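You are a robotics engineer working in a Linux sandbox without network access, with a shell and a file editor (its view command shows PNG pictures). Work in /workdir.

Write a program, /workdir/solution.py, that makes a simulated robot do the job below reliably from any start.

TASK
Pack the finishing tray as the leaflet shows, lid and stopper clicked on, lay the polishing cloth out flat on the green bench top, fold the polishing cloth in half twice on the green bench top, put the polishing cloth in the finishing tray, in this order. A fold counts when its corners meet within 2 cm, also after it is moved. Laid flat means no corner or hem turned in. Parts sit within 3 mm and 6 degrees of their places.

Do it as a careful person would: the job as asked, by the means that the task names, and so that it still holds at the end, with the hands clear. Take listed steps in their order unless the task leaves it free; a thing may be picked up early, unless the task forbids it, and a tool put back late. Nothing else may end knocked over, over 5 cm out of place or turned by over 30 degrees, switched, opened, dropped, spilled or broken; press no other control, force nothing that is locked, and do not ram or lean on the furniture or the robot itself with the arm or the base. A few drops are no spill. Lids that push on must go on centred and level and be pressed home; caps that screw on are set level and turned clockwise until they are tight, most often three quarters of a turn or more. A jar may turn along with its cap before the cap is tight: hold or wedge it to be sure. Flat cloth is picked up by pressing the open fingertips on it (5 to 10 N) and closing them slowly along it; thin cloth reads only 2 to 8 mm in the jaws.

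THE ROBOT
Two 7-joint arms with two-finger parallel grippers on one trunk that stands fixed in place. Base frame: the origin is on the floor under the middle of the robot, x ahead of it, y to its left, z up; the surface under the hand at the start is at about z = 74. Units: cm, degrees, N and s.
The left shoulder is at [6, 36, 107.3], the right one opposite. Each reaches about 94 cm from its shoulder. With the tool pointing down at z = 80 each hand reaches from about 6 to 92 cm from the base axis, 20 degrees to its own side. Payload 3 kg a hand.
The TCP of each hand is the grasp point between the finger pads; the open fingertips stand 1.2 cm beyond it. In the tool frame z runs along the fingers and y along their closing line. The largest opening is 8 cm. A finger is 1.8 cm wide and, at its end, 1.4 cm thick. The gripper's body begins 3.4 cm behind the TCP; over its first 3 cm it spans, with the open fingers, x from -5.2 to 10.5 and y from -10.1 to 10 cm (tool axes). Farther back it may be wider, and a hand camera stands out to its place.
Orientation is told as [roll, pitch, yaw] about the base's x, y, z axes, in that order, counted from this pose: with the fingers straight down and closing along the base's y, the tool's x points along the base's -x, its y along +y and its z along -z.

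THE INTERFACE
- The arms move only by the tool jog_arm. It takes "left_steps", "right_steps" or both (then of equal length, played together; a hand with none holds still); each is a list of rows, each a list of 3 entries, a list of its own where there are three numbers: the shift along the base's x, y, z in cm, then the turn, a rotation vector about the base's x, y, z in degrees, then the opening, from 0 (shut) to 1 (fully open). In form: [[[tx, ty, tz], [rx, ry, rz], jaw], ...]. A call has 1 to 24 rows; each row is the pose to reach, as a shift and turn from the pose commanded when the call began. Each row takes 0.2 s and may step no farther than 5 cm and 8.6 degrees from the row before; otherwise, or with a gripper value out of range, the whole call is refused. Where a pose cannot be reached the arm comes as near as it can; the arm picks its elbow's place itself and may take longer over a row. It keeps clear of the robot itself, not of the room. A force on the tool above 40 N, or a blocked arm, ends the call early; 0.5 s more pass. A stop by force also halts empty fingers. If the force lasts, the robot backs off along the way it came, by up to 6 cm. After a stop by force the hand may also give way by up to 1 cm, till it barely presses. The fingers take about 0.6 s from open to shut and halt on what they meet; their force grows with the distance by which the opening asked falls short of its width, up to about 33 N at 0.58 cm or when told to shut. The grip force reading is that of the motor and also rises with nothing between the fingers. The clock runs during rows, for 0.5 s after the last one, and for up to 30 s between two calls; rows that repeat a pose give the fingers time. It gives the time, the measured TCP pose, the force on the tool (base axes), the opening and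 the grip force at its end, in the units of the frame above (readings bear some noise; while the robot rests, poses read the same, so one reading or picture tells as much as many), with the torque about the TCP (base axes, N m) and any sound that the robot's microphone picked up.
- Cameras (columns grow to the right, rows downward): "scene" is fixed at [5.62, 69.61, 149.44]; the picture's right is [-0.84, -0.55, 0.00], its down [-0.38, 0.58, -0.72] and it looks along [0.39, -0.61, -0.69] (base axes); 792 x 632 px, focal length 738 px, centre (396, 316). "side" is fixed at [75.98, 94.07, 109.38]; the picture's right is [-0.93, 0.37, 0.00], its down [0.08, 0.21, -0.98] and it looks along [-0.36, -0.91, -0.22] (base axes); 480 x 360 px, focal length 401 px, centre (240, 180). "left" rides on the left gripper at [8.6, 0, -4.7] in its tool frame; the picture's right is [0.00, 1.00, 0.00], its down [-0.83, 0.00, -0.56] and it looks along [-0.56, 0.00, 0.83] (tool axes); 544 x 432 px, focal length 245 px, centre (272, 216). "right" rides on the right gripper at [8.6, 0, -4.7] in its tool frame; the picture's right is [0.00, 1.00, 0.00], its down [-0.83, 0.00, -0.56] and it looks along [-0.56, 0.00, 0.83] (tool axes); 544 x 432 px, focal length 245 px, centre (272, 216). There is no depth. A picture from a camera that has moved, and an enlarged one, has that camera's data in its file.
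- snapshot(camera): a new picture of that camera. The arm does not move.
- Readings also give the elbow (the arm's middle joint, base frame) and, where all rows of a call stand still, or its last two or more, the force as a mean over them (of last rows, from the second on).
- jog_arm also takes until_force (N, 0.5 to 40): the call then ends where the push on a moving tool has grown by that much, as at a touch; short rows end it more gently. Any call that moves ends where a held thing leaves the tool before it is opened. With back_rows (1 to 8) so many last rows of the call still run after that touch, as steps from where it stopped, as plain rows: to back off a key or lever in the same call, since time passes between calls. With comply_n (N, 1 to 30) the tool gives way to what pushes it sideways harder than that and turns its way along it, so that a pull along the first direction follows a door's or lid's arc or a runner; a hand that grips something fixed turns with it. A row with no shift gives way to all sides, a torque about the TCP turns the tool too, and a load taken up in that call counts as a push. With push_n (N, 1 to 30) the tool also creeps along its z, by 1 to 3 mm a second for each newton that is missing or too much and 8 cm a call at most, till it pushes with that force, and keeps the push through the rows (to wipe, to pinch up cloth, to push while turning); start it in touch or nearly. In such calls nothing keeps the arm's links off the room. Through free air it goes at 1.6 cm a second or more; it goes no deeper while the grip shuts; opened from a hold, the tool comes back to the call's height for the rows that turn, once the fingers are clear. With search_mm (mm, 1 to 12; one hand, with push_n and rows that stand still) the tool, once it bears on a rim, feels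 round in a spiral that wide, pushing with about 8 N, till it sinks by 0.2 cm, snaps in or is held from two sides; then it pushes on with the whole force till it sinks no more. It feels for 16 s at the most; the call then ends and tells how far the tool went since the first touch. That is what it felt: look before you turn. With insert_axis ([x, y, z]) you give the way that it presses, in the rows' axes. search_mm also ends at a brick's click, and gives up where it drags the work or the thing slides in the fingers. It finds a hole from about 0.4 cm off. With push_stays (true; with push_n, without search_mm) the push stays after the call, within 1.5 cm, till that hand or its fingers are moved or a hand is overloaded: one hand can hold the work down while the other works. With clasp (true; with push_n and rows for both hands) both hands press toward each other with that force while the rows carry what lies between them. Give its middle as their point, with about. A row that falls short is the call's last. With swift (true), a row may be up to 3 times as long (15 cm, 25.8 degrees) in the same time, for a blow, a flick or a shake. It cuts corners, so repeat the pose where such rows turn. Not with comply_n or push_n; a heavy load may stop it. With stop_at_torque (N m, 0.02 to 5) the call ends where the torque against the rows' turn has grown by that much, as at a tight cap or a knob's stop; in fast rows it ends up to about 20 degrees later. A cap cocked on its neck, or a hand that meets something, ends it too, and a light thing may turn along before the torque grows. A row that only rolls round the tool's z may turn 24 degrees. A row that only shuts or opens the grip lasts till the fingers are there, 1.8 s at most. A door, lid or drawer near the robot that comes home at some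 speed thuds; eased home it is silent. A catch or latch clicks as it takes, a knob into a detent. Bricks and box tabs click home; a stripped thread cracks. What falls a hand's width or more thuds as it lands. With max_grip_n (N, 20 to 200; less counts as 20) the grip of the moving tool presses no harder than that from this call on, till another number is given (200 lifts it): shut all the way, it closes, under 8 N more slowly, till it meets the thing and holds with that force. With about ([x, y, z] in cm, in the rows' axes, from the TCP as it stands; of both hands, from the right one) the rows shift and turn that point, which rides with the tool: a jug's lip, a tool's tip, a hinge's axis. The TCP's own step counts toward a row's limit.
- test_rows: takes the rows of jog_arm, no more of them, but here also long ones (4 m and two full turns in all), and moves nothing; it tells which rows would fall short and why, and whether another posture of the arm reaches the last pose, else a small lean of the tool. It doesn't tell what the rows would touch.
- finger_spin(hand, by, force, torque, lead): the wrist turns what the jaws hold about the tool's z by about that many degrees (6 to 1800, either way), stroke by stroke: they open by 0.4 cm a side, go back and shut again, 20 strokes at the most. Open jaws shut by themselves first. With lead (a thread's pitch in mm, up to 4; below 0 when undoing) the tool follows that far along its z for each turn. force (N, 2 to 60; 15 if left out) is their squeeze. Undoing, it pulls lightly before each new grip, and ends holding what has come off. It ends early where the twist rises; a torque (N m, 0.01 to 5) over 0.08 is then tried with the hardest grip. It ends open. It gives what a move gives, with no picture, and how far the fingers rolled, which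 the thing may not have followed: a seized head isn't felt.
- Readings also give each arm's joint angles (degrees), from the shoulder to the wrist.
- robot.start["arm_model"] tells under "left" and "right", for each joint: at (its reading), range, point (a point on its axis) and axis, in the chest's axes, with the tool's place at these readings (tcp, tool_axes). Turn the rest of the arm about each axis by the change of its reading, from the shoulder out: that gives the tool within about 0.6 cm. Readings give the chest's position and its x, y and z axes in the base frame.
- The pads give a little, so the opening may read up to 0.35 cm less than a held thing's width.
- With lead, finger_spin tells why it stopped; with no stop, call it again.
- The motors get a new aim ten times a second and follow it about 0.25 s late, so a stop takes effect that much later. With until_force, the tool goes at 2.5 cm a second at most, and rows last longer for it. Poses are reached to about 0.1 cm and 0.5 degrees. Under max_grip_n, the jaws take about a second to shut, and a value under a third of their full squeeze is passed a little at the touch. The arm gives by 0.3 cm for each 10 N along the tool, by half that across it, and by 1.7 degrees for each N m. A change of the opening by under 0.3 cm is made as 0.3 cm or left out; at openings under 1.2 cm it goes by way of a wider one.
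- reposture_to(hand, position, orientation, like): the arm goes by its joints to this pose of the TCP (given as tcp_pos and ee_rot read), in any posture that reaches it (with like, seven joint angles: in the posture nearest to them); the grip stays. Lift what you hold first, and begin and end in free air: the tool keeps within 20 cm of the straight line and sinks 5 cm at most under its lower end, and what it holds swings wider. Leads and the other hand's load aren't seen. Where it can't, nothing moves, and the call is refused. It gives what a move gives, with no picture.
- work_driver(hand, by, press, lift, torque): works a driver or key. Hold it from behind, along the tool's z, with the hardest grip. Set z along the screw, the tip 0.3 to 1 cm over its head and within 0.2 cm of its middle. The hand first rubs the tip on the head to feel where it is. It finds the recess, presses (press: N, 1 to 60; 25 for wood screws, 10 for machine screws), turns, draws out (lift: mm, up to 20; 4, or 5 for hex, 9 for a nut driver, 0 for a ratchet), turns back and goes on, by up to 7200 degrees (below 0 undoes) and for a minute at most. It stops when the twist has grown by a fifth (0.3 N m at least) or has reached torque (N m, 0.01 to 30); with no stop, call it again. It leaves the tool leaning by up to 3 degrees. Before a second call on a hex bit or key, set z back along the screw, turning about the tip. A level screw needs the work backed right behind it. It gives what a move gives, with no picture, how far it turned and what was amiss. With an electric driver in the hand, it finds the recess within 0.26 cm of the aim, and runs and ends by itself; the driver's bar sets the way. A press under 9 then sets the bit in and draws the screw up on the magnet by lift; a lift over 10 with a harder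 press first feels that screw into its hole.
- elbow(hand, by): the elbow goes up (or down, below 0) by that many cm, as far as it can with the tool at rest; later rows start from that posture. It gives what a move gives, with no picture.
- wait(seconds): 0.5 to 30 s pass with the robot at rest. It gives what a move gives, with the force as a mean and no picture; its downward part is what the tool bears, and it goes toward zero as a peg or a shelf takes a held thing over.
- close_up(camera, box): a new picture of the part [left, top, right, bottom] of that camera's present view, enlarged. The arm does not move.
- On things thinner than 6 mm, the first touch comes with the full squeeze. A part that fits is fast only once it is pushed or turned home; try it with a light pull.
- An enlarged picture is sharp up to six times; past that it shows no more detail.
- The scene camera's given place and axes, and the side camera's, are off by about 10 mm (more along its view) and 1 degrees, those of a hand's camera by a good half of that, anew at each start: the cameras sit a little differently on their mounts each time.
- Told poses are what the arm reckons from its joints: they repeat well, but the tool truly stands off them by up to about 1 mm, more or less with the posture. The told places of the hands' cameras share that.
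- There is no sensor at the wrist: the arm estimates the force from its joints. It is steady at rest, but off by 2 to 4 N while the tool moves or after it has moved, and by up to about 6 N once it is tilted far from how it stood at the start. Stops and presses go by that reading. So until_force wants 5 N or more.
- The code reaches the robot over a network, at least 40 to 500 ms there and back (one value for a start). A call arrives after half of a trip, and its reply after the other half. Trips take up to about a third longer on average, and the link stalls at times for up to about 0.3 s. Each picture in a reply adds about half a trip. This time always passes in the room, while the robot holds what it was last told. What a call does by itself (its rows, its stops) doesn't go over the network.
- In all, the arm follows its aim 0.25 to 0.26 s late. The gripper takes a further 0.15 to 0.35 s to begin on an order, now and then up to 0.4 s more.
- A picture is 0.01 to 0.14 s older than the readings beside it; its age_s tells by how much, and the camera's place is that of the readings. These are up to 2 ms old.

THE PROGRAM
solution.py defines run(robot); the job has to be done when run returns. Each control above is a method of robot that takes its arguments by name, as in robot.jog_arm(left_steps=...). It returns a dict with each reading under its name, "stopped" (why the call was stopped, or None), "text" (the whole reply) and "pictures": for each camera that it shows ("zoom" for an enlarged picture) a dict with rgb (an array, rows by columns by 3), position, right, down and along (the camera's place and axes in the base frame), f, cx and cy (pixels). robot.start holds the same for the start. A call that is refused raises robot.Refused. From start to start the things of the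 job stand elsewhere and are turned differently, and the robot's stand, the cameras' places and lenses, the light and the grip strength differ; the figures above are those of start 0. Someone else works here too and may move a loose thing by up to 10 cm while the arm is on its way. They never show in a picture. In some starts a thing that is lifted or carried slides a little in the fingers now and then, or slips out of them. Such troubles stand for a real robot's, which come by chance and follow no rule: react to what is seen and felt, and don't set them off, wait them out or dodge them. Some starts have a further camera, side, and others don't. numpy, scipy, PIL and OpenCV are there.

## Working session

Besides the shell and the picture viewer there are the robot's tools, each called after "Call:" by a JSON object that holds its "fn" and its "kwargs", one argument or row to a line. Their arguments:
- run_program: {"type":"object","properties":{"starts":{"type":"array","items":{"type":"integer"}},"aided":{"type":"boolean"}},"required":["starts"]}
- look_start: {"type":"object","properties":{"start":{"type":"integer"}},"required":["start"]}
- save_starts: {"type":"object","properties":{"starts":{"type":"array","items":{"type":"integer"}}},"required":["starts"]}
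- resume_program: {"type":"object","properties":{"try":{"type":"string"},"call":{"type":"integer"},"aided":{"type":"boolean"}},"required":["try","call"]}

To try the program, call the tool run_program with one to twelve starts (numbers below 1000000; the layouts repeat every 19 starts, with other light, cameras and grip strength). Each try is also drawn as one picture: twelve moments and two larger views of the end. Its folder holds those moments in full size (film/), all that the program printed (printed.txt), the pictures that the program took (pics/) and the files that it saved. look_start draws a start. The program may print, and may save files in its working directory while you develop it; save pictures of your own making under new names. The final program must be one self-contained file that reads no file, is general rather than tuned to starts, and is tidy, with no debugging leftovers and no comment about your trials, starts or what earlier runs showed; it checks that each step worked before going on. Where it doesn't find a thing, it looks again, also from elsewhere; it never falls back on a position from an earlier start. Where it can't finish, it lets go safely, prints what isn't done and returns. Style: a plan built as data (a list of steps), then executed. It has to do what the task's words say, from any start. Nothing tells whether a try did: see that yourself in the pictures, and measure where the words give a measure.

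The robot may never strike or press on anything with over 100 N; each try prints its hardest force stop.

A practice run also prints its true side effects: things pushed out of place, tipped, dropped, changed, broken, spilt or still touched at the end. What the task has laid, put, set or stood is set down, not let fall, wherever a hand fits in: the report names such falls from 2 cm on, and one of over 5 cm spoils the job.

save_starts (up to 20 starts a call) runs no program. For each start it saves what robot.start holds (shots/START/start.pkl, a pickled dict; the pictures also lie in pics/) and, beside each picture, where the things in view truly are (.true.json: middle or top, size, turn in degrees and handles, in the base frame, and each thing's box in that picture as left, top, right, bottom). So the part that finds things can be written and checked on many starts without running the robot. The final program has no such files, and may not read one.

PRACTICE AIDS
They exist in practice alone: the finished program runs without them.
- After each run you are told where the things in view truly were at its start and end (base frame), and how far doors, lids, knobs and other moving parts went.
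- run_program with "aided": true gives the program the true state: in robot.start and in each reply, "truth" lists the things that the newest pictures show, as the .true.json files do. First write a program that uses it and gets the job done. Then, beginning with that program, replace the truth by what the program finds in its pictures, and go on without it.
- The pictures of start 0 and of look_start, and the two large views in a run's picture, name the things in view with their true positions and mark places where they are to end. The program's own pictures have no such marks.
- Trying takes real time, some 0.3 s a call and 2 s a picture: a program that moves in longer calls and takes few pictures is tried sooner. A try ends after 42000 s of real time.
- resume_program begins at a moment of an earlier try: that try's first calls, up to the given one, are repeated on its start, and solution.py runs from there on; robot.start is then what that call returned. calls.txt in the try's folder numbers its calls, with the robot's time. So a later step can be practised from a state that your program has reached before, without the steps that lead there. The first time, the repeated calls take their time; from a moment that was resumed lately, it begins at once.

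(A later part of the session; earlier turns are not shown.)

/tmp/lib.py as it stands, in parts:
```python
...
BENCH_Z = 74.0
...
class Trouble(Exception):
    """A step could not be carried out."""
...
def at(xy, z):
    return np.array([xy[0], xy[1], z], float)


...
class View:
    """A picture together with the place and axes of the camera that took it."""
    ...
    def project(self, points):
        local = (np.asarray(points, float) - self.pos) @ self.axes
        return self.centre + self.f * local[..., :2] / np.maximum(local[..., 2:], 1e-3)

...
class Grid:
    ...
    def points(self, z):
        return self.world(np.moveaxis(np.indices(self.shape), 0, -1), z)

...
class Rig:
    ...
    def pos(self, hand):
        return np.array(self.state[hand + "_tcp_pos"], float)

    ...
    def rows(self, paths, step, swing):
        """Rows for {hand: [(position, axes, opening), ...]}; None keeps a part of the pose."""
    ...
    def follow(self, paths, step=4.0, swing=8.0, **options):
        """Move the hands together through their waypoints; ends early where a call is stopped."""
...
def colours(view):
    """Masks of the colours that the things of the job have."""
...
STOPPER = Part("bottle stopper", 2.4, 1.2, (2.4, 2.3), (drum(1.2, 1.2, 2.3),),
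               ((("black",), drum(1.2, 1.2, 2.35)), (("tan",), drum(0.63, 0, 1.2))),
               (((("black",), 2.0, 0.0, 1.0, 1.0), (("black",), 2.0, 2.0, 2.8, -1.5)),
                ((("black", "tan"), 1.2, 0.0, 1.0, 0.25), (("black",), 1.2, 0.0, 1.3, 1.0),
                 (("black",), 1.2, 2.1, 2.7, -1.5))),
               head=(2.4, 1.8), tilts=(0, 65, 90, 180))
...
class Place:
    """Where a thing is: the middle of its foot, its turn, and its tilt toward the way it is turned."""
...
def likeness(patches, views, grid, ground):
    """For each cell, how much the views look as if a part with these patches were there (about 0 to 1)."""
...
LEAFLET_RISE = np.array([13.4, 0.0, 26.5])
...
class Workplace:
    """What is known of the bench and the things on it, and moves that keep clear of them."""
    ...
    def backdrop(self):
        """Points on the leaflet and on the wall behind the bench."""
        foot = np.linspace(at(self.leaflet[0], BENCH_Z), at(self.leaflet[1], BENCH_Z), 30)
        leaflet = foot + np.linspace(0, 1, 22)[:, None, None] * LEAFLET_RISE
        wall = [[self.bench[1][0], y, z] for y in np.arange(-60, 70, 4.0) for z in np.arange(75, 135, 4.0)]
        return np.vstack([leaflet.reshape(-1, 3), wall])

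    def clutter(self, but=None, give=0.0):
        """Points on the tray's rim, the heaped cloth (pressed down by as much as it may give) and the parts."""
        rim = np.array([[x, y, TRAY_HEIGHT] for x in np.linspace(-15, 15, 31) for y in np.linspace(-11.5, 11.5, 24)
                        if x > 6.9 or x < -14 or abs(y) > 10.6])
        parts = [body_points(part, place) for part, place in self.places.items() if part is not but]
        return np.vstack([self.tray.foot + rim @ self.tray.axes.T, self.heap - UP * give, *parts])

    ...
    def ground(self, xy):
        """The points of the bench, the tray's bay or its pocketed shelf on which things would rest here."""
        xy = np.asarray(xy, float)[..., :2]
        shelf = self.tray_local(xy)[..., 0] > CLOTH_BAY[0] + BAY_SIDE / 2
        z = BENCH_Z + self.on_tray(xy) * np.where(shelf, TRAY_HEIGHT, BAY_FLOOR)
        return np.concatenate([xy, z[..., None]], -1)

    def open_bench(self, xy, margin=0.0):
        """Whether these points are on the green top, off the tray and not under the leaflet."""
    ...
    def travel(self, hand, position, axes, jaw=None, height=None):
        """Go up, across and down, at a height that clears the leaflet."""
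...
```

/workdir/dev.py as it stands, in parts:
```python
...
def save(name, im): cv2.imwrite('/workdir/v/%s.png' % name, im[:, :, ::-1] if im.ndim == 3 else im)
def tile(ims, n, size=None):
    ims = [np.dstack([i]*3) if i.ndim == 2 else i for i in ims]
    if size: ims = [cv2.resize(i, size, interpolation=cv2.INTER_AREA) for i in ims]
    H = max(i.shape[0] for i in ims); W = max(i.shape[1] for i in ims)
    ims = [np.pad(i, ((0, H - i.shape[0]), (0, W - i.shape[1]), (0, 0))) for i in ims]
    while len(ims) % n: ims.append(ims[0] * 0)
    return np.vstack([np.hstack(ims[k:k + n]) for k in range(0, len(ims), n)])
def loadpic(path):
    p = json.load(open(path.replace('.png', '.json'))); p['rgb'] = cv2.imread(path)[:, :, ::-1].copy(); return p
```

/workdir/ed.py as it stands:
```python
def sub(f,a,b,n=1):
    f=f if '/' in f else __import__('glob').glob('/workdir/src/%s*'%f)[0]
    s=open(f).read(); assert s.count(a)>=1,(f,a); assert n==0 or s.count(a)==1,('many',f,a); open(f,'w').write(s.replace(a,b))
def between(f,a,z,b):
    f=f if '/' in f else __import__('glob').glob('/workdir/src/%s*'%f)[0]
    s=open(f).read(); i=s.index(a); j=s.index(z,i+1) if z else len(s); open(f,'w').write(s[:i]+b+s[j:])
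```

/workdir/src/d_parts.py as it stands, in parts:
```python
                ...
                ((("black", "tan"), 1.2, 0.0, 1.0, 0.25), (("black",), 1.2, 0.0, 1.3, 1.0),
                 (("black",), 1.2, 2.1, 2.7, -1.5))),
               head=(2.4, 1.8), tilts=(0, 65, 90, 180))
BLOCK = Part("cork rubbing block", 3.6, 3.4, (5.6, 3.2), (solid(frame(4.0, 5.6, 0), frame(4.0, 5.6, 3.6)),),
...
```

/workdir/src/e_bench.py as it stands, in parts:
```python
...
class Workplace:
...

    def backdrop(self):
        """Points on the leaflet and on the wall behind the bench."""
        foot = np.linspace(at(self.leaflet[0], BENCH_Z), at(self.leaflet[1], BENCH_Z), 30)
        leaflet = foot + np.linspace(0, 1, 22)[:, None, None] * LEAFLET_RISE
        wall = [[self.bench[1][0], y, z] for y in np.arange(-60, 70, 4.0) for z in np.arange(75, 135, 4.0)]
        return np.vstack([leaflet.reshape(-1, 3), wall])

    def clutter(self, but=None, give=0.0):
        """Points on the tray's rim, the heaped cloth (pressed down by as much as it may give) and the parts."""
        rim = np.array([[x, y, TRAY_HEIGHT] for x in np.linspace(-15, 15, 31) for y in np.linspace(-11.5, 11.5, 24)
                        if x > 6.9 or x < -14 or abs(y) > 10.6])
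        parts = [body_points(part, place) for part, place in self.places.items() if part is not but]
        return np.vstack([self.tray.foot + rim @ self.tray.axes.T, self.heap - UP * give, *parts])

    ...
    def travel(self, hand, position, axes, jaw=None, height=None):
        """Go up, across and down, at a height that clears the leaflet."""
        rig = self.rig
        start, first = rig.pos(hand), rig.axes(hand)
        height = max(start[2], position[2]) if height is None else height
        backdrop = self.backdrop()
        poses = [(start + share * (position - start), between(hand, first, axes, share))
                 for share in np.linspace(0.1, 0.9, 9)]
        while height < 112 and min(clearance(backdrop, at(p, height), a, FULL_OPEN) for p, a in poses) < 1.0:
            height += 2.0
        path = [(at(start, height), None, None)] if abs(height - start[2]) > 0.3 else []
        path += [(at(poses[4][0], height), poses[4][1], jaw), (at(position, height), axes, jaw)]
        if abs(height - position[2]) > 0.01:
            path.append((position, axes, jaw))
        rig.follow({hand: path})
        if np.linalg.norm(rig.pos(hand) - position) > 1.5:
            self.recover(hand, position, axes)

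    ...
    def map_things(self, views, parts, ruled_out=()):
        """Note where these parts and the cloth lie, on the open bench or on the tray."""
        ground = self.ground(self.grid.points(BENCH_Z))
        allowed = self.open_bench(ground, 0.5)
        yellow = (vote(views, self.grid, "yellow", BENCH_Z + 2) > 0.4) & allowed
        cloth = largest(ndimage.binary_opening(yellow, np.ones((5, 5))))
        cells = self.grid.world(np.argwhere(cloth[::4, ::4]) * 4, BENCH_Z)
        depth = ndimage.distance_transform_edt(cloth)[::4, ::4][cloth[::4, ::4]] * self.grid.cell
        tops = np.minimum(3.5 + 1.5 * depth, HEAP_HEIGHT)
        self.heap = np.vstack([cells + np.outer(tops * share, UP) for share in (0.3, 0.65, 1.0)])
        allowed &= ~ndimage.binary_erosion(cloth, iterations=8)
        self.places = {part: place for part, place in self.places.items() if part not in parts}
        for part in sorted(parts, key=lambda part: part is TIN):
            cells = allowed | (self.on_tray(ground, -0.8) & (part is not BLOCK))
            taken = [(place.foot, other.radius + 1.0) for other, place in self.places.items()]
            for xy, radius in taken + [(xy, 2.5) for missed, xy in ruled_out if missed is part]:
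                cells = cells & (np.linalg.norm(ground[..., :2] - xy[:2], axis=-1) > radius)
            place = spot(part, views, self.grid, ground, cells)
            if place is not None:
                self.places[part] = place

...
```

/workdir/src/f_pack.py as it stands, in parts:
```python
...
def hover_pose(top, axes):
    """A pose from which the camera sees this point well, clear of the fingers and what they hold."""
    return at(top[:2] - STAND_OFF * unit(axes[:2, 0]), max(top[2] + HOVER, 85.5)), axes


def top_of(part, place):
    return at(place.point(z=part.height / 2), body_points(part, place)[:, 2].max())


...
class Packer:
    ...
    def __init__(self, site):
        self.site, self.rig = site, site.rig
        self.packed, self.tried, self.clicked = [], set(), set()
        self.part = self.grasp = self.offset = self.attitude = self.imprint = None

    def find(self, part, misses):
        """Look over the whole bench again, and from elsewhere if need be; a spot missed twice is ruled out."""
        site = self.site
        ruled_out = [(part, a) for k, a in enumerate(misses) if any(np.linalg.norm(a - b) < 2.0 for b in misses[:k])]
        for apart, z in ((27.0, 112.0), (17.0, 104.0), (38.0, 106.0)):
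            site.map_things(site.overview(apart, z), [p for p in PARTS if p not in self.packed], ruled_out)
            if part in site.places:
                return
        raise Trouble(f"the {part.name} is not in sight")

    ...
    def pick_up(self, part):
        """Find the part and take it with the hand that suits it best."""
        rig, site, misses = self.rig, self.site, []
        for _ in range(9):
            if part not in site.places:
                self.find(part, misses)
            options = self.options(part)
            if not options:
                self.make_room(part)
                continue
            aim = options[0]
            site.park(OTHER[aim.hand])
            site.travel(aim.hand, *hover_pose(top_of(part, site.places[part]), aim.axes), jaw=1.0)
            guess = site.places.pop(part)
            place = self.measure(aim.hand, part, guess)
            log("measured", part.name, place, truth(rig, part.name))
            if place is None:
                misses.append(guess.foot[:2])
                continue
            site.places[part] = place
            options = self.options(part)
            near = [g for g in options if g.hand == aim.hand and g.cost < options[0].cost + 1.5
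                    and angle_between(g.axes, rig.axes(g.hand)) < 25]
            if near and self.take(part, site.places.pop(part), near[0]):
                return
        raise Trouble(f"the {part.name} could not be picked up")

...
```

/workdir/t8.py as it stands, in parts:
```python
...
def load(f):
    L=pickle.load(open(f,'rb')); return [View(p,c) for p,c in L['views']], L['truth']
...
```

```bash
cd /workdir && cat src/c_see.py | sed -n 1,45p; ls runs/134_start6/pics | sed -n 1,400p | grep -E '^(0[5-9]|1[0-9])' | grep png | tr '\n' ' ' | cut -c1-1500; sed -n 138,152p runs/134_start6/calls.txt | cut -c1-100; ls *.py
```

```text
# ---------------------------------------------------------------- colours and calibration

def hsv(rgb, blur=0.8):
    """Hue in degrees, saturation and value from 0 to 1."""
    smooth = cv2.GaussianBlur(rgb.astype(np.float32) / 255, (0, 0), blur)
    return np.moveaxis(cv2.cvtColor(smooth, cv2.COLOR_RGB2HSV), -1, 0)


def is_bench(rgb):
    hue, sat, val = hsv(rgb, 2.0)
    return (hue > 75) & (hue < 190) & (sat > 0.1) & (val > 0.08)


def white_balance(views):
    """Channel gains that give the bench top its own green."""
    seen = np.median(np.concatenate([v.rgb[is_bench(v.rgb)] for v in views]), 0)
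    return BENCH_TINT * seen[1] / seen


def colours(view):
    """Masks of the colours that the things of the job have."""
    hue, sat, val = hsv(view.rgb)
    green = (hue > 85) & (hue < 185) & (sat > 0.11) & (val > 0.05)
    level = np.median(val[green]) if green.any() else 0.3
    hue = wrap(hue)
    return {
        "green": green,
        "yellow": (hue > 39) & (hue < 66) & (sat > 0.4),
        "red": (hue > -20) & (hue < 11) & (sat > 0.42),
        "brown": (hue > 8) & (hue < 27) & (sat > 0.45) & (val < 1.5 * level),
        "tan": (hue > 22) & (hue < 41) & (sat > 0.33) & (sat < 0.72),
        "black": ~green & (sat < 0.33) & (val < 0.85 * level),
        "white": ~green & (sat < 0.22) & (val > 0.95 * level),
    }


def bench_texture(view, grid):
    """The bench's speckle as seen from straight above, and where it is in view."""
    points = grid.points(BENCH_Z)
    seen = cv2.erode(is_bench(view.rgb).astype(np.uint8), np.ones((5, 5), np.uint8))
    seen = view.sample(seen, points) > 0
    grey = np.log(view.sample(view.rgb[..., :2].astype(np.float32).mean(-1), points) + 8)
    weight = seen.astype(np.float32)
051_zoom.png 055_right.png 059_right.png 066_right.png 067_zoom.png 069_right.png 072_right.png 073_zoom.png 075_zoom.png 078_zoom.png 081_right.png 085_right.png 100_right.png 101_zoom.png 103_right.png 106_right.png 107_zoom.png 110_zoom.png 113_zoom.png 116_left.png 127_zoom.png 129_zoom.png 133_right.png 135_right.png 142_right.png 143_zoom.png 145_right.png 147_right.png 148_zoom.png 151_zoom.png 153_zoom.png 156_right.png 160_right.png 162_right.png 163_zoom.png 166_left.png 167_right.png 170_left.png 171_right.png 173_left.png 174_right.png 176_left.png 177_right.png 185_right.png 187_right.png 188_zoom.png 194_zoom.png 197_left.png 198_right.png 
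138 261.8 s close_up
139 263.1 s jog_arm
140 265.9 s jog_arm
141 266.0 s snapshot
142 266.2 s snapshot
143 269.0 s jog_arm
144 269.1 s snapshot
145 269.3 s snapshot
146 272.0 s jog_arm
147 272.1 s snapshot
148 272.4 s snapshot
149 274.3 s jog_arm
150 274.5 s snapshot
151 274.7 s snapshot
152 279.3 s jog_arm
crop.py
dev.py
ed.py
sheet.py
solution.py
t1.py
t10.py
t11.py
t12.py
t13.py
t14.py
t15.py
t2.py
t3.py
t4.py
t5.py
t6.py
t7.py
t8.py
t9.py
```

```bash
cd /workdir && cat dev.py; cat runs/134_start6/pics/166_left.json; ls runs/134_start6/pics | grep png | wc -l; ls shots | head -30
```

```text
import glob, pickle, json, sys, os
_src = "".join(open(f).read() for f in sorted(glob.glob('/workdir/src/[a-y]_*.py')))
open('/tmp/lib.py','w').write(_src); sys.path.insert(0,'/tmp'); from lib import *
np.set_printoptions(precision=2, suppress=True, linewidth=160)
def save(name, im): cv2.imwrite('/workdir/v/%s.png' % name, im[:, :, ::-1] if im.ndim == 3 else im)
def tile(ims, n, size=None):
    ims = [np.dstack([i]*3) if i.ndim == 2 else i for i in ims]
    if size: ims = [cv2.resize(i, size, interpolation=cv2.INTER_AREA) for i in ims]
    H = max(i.shape[0] for i in ims); W = max(i.shape[1] for i in ims)
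    ims = [np.pad(i, ((0, H - i.shape[0]), (0, W - i.shape[1]), (0, 0))) for i in ims]
    while len(ims) % n: ims.append(ims[0] * 0)
    return np.vstack([np.hstack(ims[k:k + n]) for k in range(0, len(ims), n)])
def loadpic(path):
    p = json.load(open(path.replace('.png', '.json'))); p['rgb'] = cv2.imread(path)[:, :, ::-1].copy(); return p
{"position": [43.02, 27.06, 115.88], "right": [0.0024, 1.0, 0.0016], "down": [0.7754, -0.0028, 0.6314], "along": [0.6314, -0.0003, -0.7754], "f": 244.7, "cx": 272.0, "cy": 216.0, "age_s": 0.069}174
0
1
10
11
12
13
14
15
16
17
18
2
3
4
5
6
7
8
9
```

```bash
cd /workdir && cat > t16.py <<'EOF'
from dev import *
import lib
lib.log=print
R='runs/134_start6/'; S=pickle.load(open(R+'site.pkl','rb'))
site=Workplace(None); site.bench,site.leaflet,site.tray=S['bench'],S['leaflet'],Place(*S['tray']); print(site.bench, site.leaflet)
ims=[]
for names in (['166_left','167_right','170_left','171_right'],['173_left','174_right','176_left','177_right']):
    V=[View(loadpic(R+'pics/%s.png'%n),S['corr'][n[4:]],S['gain'][n[4:]]) for n in names]
    g=site.grid; ground=site.ground(g.points(74)); ok=site.open_bench(ground,.5)
    for p in STOPPER.patches:
        sc=ndimage.gaussian_filter(likeness(p,V,g,ground),1)*ok
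        near=np.linalg.norm(ground[...,:2]-[44.1,-10.3],axis=-1)<3
        c=np.unravel_index(np.argmax(sc*~near),sc.shape)
        print('true %.2f'%sc[near].max(),'false %.2f'%sc[c],ground[c])
    for v in V:
        c=v.project([44.1,-10.3,75]).astype(int); m=colours(v); im=v.rgb.copy(); im[m['black']]=(255,0,255); im[m['tan']]=(255,255,0)
        z=lambda a: cv2.resize(a[max(c[1]-18,0):c[1]+18,max(c[0]-18,0):c[0]+18],(144,144),interpolation=cv2.INTER_NEAREST)
        out=v.rgb.copy(); out[m['black']]=(255,0,255); out[-144:,:144]=z(v.rgb); out[-144:,144:288]=z(im); ims.append(out)
save('a',tile(ims,4,(480,380)))
EOF
python3 t16.py
```

```text
(array([ 22.25, -55.25]), array([84.25, 44.75])) [[ 62.62 -33.25]
 [ 59.22   8.75]]
true 0.23 false 0.49 [ 76.  -54.5  74. ]
true 0.49 false 0.45 [73.75  9.5  74.  ]
true 0.30 false 0.52 [ 75.75 -54.    74.  ]
true 0.54 false 0.59 [ 76.75 -54.5   74.  ]
```

View /workdir/v/a.png

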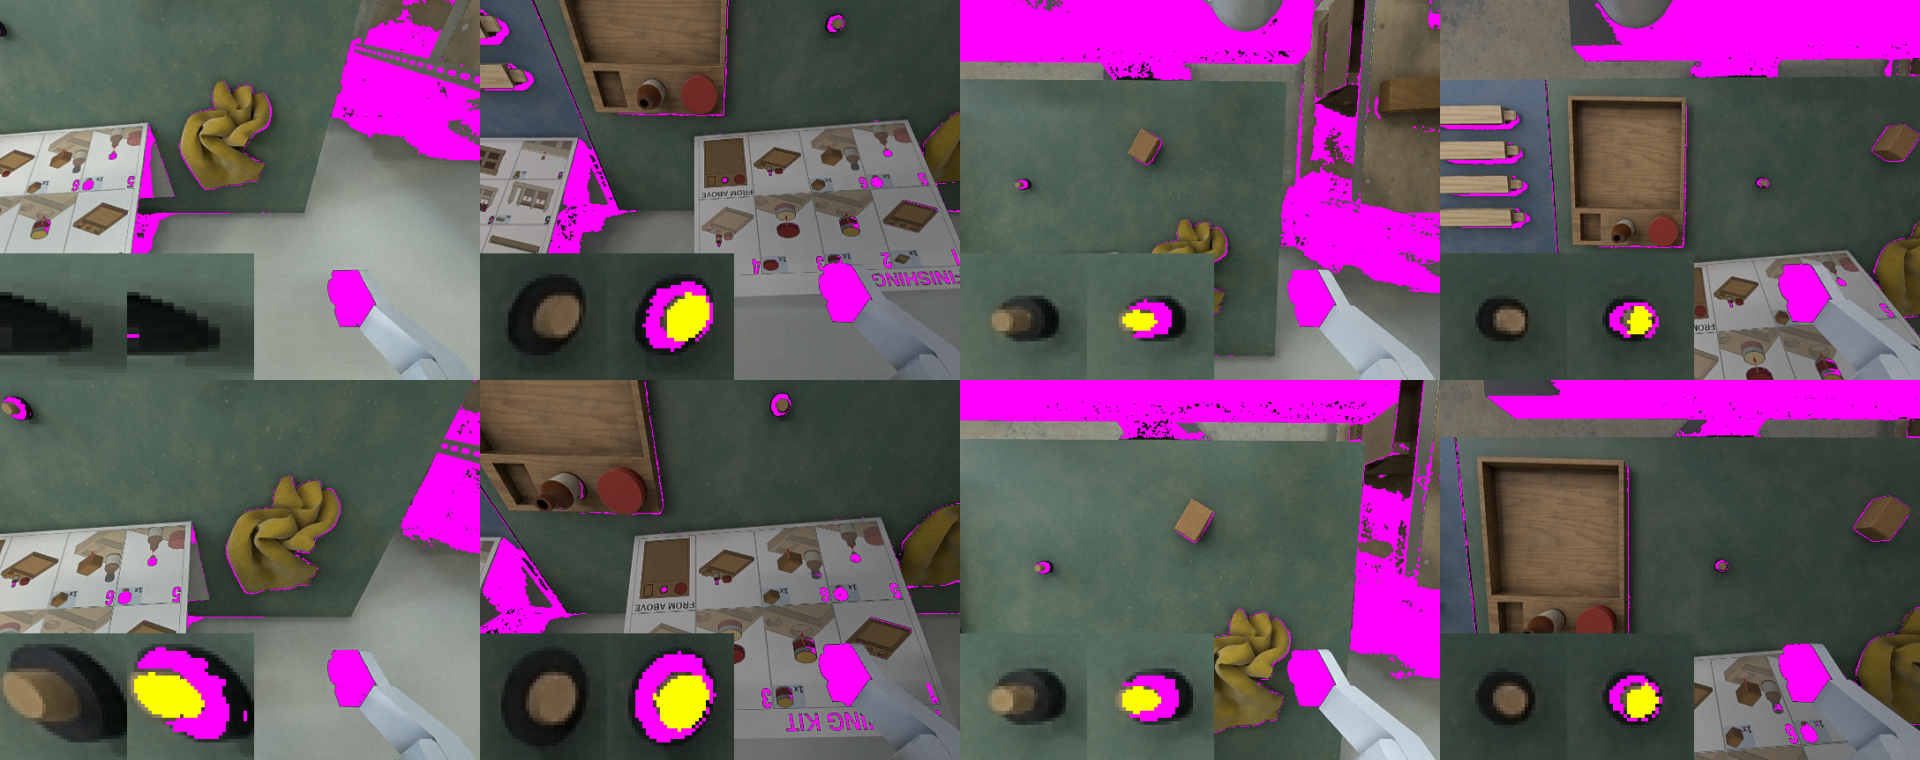

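```bash
cd /workdir && cat > /tmp/e.py <<'EOF'
from ed import *
sub('d_','''                 (("black",), 1.2, 2.1, 2.7, -1.5))),
''','''                 (("black",), 1.2, 2.1, 2.7, -1.5)),
                ((("tan",), 2.0, 0.0, 0.4, 0.5), (("black",), 1.2, 0.6, 1.2, 1.0), (("black", "tan"), 1.2, 2.3, 2.9, -1.5))),
''')
between('e_','    def backdrop(self):','    def clutter(','''    def backdrop(self):
        """Points on the leaflet, on the one that stands in line with it on the next bench, and on the wall behind them."""
        border = np.array([self.leaflet[:, 0].min() - 3, self.bench[0][1]])
        slope = np.linspace(0, 1, 22)[:, None] * LEAFLET_RISE
        feet = np.vstack([np.linspace(*self.leaflet, 30), np.linspace(border, border - [0, 30], 12)])
        faces = [at(foot, BENCH_Z) + slope for foot in feet]
        flanks = [at(foot, BENCH_Z) + slope * [1, 1, share] for foot in (*self.leaflet, border) for share in np.arange(0, 1, 0.15)]
        wall = [[self.bench[1][0], y, z] for y in np.arange(-80, 70, 4.0) for z in np.arange(75, 135, 4.0)]
        return np.vstack([*faces, *flanks, wall])

''')
sub('e_','''        rig.follow({hand: path})
        if np.linalg.norm(rig.pos(hand) - position) > 1.5:''','''        if "force" in (rig.follow({hand: path})["stopped"] or ""):
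            raise Trouble(f"the {hand} hand met something on its way")
        if np.linalg.norm(rig.pos(hand) - position) > 1.5:''')
sub('e_','''        allowed &= ~ndimage.binary_erosion(cloth, iterations=8)
''','''        allowed &= ~ndimage.binary_erosion(cloth, iterations=8)
        allowed &= self.open_bench(ground, 3.0) | (ground[..., 0] < self.leaflet[:, 0].max() + 2)
''')
sub('f_','''            site.travel(aim.hand, *hover_pose(top_of(part, site.places[part]), aim.axes), jaw=1.0)
            guess = site.places.pop(part)
''','''            guess = site.places.pop(part)
            self.unreached.append((part, guess.foot))
            site.travel(aim.hand, *hover_pose(top_of(part, guess), aim.axes), jaw=1.0)
            self.unreached.pop()
''')
sub('f_','self.packed, self.tried, self.clicked = [], set(), set()','self.packed, self.unreached, self.tried, self.clicked = [], [], set(), set()')
sub('f_','if p not in self.packed], ruled_out)','if p not in self.packed], ruled_out + self.unreached)')
EOF
PYTHONPATH=. python3 /tmp/e.py && python3 t16.py; cat > last.py <<'EOF'
import cv2,glob,sys,numpy as np,re
# usage: last.py W run:first:count ...
w=int(sys.argv[1]); rows=[]
for a in sys.argv[2:]:
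    r,f,n=a.split(':'); fs=sorted(glob.glob('/workdir/runs/%s/shot_*.png'%r)); f=int(f); fs=fs[f:][:int(n)]
    rows.append([cv2.resize(cv2.imread(x),(w,w),interpolation=cv2.INTER_AREA) for x in fs])
n=max(map(len,rows)); cv2.imwrite('/workdir/v/a.png',np.vstack([np.hstack(r+[np.zeros((w,w,3),np.uint8)]*(n-len(r))) for r in rows]))
EOF
python3 last.py 320 134_start0:10:3 134_start5:8:3 134_start5:-3:3 134_start6:-6:6 134_start7:-6:6; for s in 0 1 2 3 5 6 7 8; do echo == $s; awk '/DONE fold the cloth in half$/{f=1} /^size/{if(f)print; f=0} f' runs/134_start$s/log.txt | grep -E '^pinched|CLOTH|wait' | cut -c1-170 | sed -E 's/\[0, -?[0-9]+, -?[0-9]+\]//g; s/A0.* ext//'; done
```

```text
(array([ 22.25, -55.25]), array([84.25, 44.75])) [[ 62.62 -33.25]
 [ 59.22   8.75]]
true 0.23 false 0.49 [ 76.  -54.5  74. ]
true 0.49 false 0.45 [73.75  9.5  74.  ]
true 0.80 false 0.35 [74.    9.75 74.  ]
true 0.30 false 0.52 [ 75.75 -54.    74.  ]
true 0.54 false 0.59 [ 76.75 -54.5   74.  ]
true 0.86 false 0.41 [ 77.25 -54.5   74.  ]
== 0
pinched 0.24 0.28
#360 wait t=711 (6s) l [51.01, 16.16, 91.78]  w0.24 F[-4.1, 0.7, -1.5] e23 r [35.95, 16.07, 91.8]  w0.24 F[3.2, -1.5, 0.8] e-8  
CLOTH #361 hang 34.5,13.9,2.0 35.2,16.4,2.0 35.7,17.1,0.9 35.7,14.4,2.0 | spread 3.6 top 18.3 open 0.06
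CLOTH #372 look11 fold  [17.9 16.9] 33.0,0.5,0.1 34.0,2.2,0.4 34.3,3.1,0.4 34.5,1.2,0.1 | spread 2.9 top 2.7 open 0.27
pinched 0.4 0.36
#533 wait t=1106 (6s) l [51.17, 16.11, 91.81]  w0.40 F[-6.8, 0.0, -0.8] e28 r [35.8, 16.04, 91.93]  w0.36 F[6.0, 0.6, 0.3] e-7  
CLOTH #534 hang 34.3,16.6,2.4 34.1,16.6,2.0 34.4,13.4,1.9 34.4,13.5,2.9 | spread 3.2 top 18.6 open 0.06
CLOTH #546 look20 fold  [16.7 16.7] 33.6,3.0,0.4 33.2,3.0,0.3 33.6,3.2,0.1 33.7,1.8,0.1 | spread 1.4 top 1.7 open 0.26
== 1
pinched 0.26 0.39
#279 wait t=539 (7s) l [45.98, 22.74, 91.75]  w0.26 F[-7.9, -2.0, 1.8] e-0 r [30.95, 22.58, 91.75]  w0.39 F[4.9, 0.1, -3.3] e-7  
CLOTH #280 hang 29.7,22.6,1.7 29.9,24.2,2.5 30.2,20.8,1.8 29.9,22.1,2.4 | spread 3.5 top 18.5 open 0.07
CLOTH #291 look7 fold  [16.9 16.3] 30.8,8.4,0.1 31.0,8.0,0.7 30.8,7.0,0.1 30.9,7.4,0.1 | spread 1.4 top 1.7 open 0.26
== 2
pinched 0.22 0.18
pinched 0.22 0.37
#410 wait t=863 (7s) l [56.17, 26.86, 91.77]  w0.22 F[-8.9, -1.0, -0.5] e21 r [40.91, 27.04, 91.85]  w0.37 F[7.2, 1.0, -3.3] e2  
CLOTH #411 hang 39.3,24.5,2.5 39.6,28.6,3.3 40.0,27.6,2.2 39.6,25.9,2.4 | spread 4.2 top 18.6 open 0.06
CLOTH #422 look11 fold  [17.  16.3] 39.4,11.3,0.1 39.9,12.0,0.2 40.1,12.5,0.2 40.0,12.1,0.1 | spread 1.4 top 1.9 open 0.26
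== 3
pinched 0.22 0.45
#460 wait t=1105 (6s) l [56.02, 16.79, 91.78]  w0.22 F[-2.0, -2.4, -0.1] e-2 r [40.96, 16.91, 91.82]  w0.45 F[3.6, -0.8, 0.0] e-8  
CLOTH #461 hang 40.2,16.4,1.4 40.8,14.2,2.5 40.5,14.5,1.3 40.3,16.4,1.0 | spread 2.7 top 18.2 open 0.05
CLOTH #473 look15 fold  [16.8 16.6] 39.7,2.7,0.3 39.5,0.9,0.0 39.7,2.2,0.1 40.0,2.7,0.2 | spread 1.9 top 1.6 open 0.26
== 5
pinched 0.35 0.21
pinched 0.35 0.2
pinched 0.35 0.22
#487 wait t=961 (5s) l [56.2, 16.99, 91.85]  w0.35 F[-6.2, -1.2, 2.0] e-2 r [41.0, 17.07, 91.84]  w0.22 F[5.9, -1.0, 0.4] e3  
CLOTH #488 hang 45.1,12.7,0.3 41.7,16.6,1.6 41.1,17.5,1.4 51.7,21.6,0.4 | spread 11.4 top 18.1 open 0.12
CLOTH #500 look9 fold  [21.5 21.1] 47.6,5.6,0.5 38.9,-0.2,0.1 40.6,2.9,0.1 51.0,8.1,0.1 | spread 14.7 top 3.1 open 0.31
pinched 0.23 0.21
pinched 0.23 0.25
pinched 0.23 0.79
#702 wait t=1454 (5s) l [56.1, 17.01, 91.77]  w0.23 F[-4.4, -0.6, 1.0] e27 r [41.24, 17.04, 91.78]  w0.78 F[3.1, -1.3, 2.1] e1  
CLOTH #703 hang 39.3,16.3,3.1 41.4,17.4,1.9 40.4,17.2,0.9 41.7,15.2,1.2 | spread 3.3 top 18.4 open 0.06
CLOTH #714 look20 fold  [17.9 18.1] 37.7,0.8,0.2 39.6,3.9,0.2 39.5,4.5,0.1 40.3,4.1,0.1 | spread 4.2 top 2.3 open 0.27
== 6
pinched 0.26 0.39
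#533 wait t=1119 (5s) l [46.0, 22.71, 91.79]  w0.26 F[-8.8, -0.7, -1.2] e26 r [30.88, 22.74, 91.92]  w0.36 F[9.7, 0.1, 0.7] e-8  
CLOTH #534 hang 30.2,24.5,1.8 30.8,24.9,2.9 30.4,20.4,2.3 30.6,23.0,2.0 | spread 4.6 top 18.5 open 0.06
CLOTH #546 look15 fold  [16.9 16.5] 30.7,8.3,1.4 31.4,7.3,1.8 30.5,6.8,0.1 31.0,7.7,0.3 | spread 2.0 top 1.8 open 0.26
== 7
pinched 0.21 0.21
pinched 0.21 0.27
#348 wait t=755 (7s) l [40.78, 27.53, 91.81]  w0.21 F[-5.8, 0.5, 0.2] e31 r [25.56, 27.64, 91.83]  w0.27 F[5.5, -1.8, -1.9] e-8  
CLOTH #349 hang 24.5,31.6,2.9 25.0,30.2,2.0 24.6,28.2,2.1 24.8,28.0,3.1 | spread 3.6 top 18.7 open 0.07
CLOTH #360 look9 fold  [17.  16.6] 24.5,12.9,1.1 24.3,12.9,0.3 24.0,12.1,0.1 24.0,11.1,0.1 | spread 2.1 top 1.8 open 0.26
== 8
pinched 0.27 0.31
#351 wait t=742 (6s) l [50.86, 16.24, 91.76]  w0.27 F[-7.4, 1.2, 0.8] e-1 r [35.9, 16.19, 91.88]  w0.31 F[6.8, -0.4, -4.3] e-6  
CLOTH #352 hang 35.1,15.5,2.3 34.6,14.8,2.5 34.9,14.8,1.6 36.0,15.9,1.4 | spread 2.1 top 18.5 open 0.05
CLOTH #364 look11 fold  [16.8 16.6] 34.9,1.9,0.2 34.6,0.5,0.1 34.7,1.7,0.1 35.1,2.1,0.1 | spread 1.7 top 1.8 open 0.26
```

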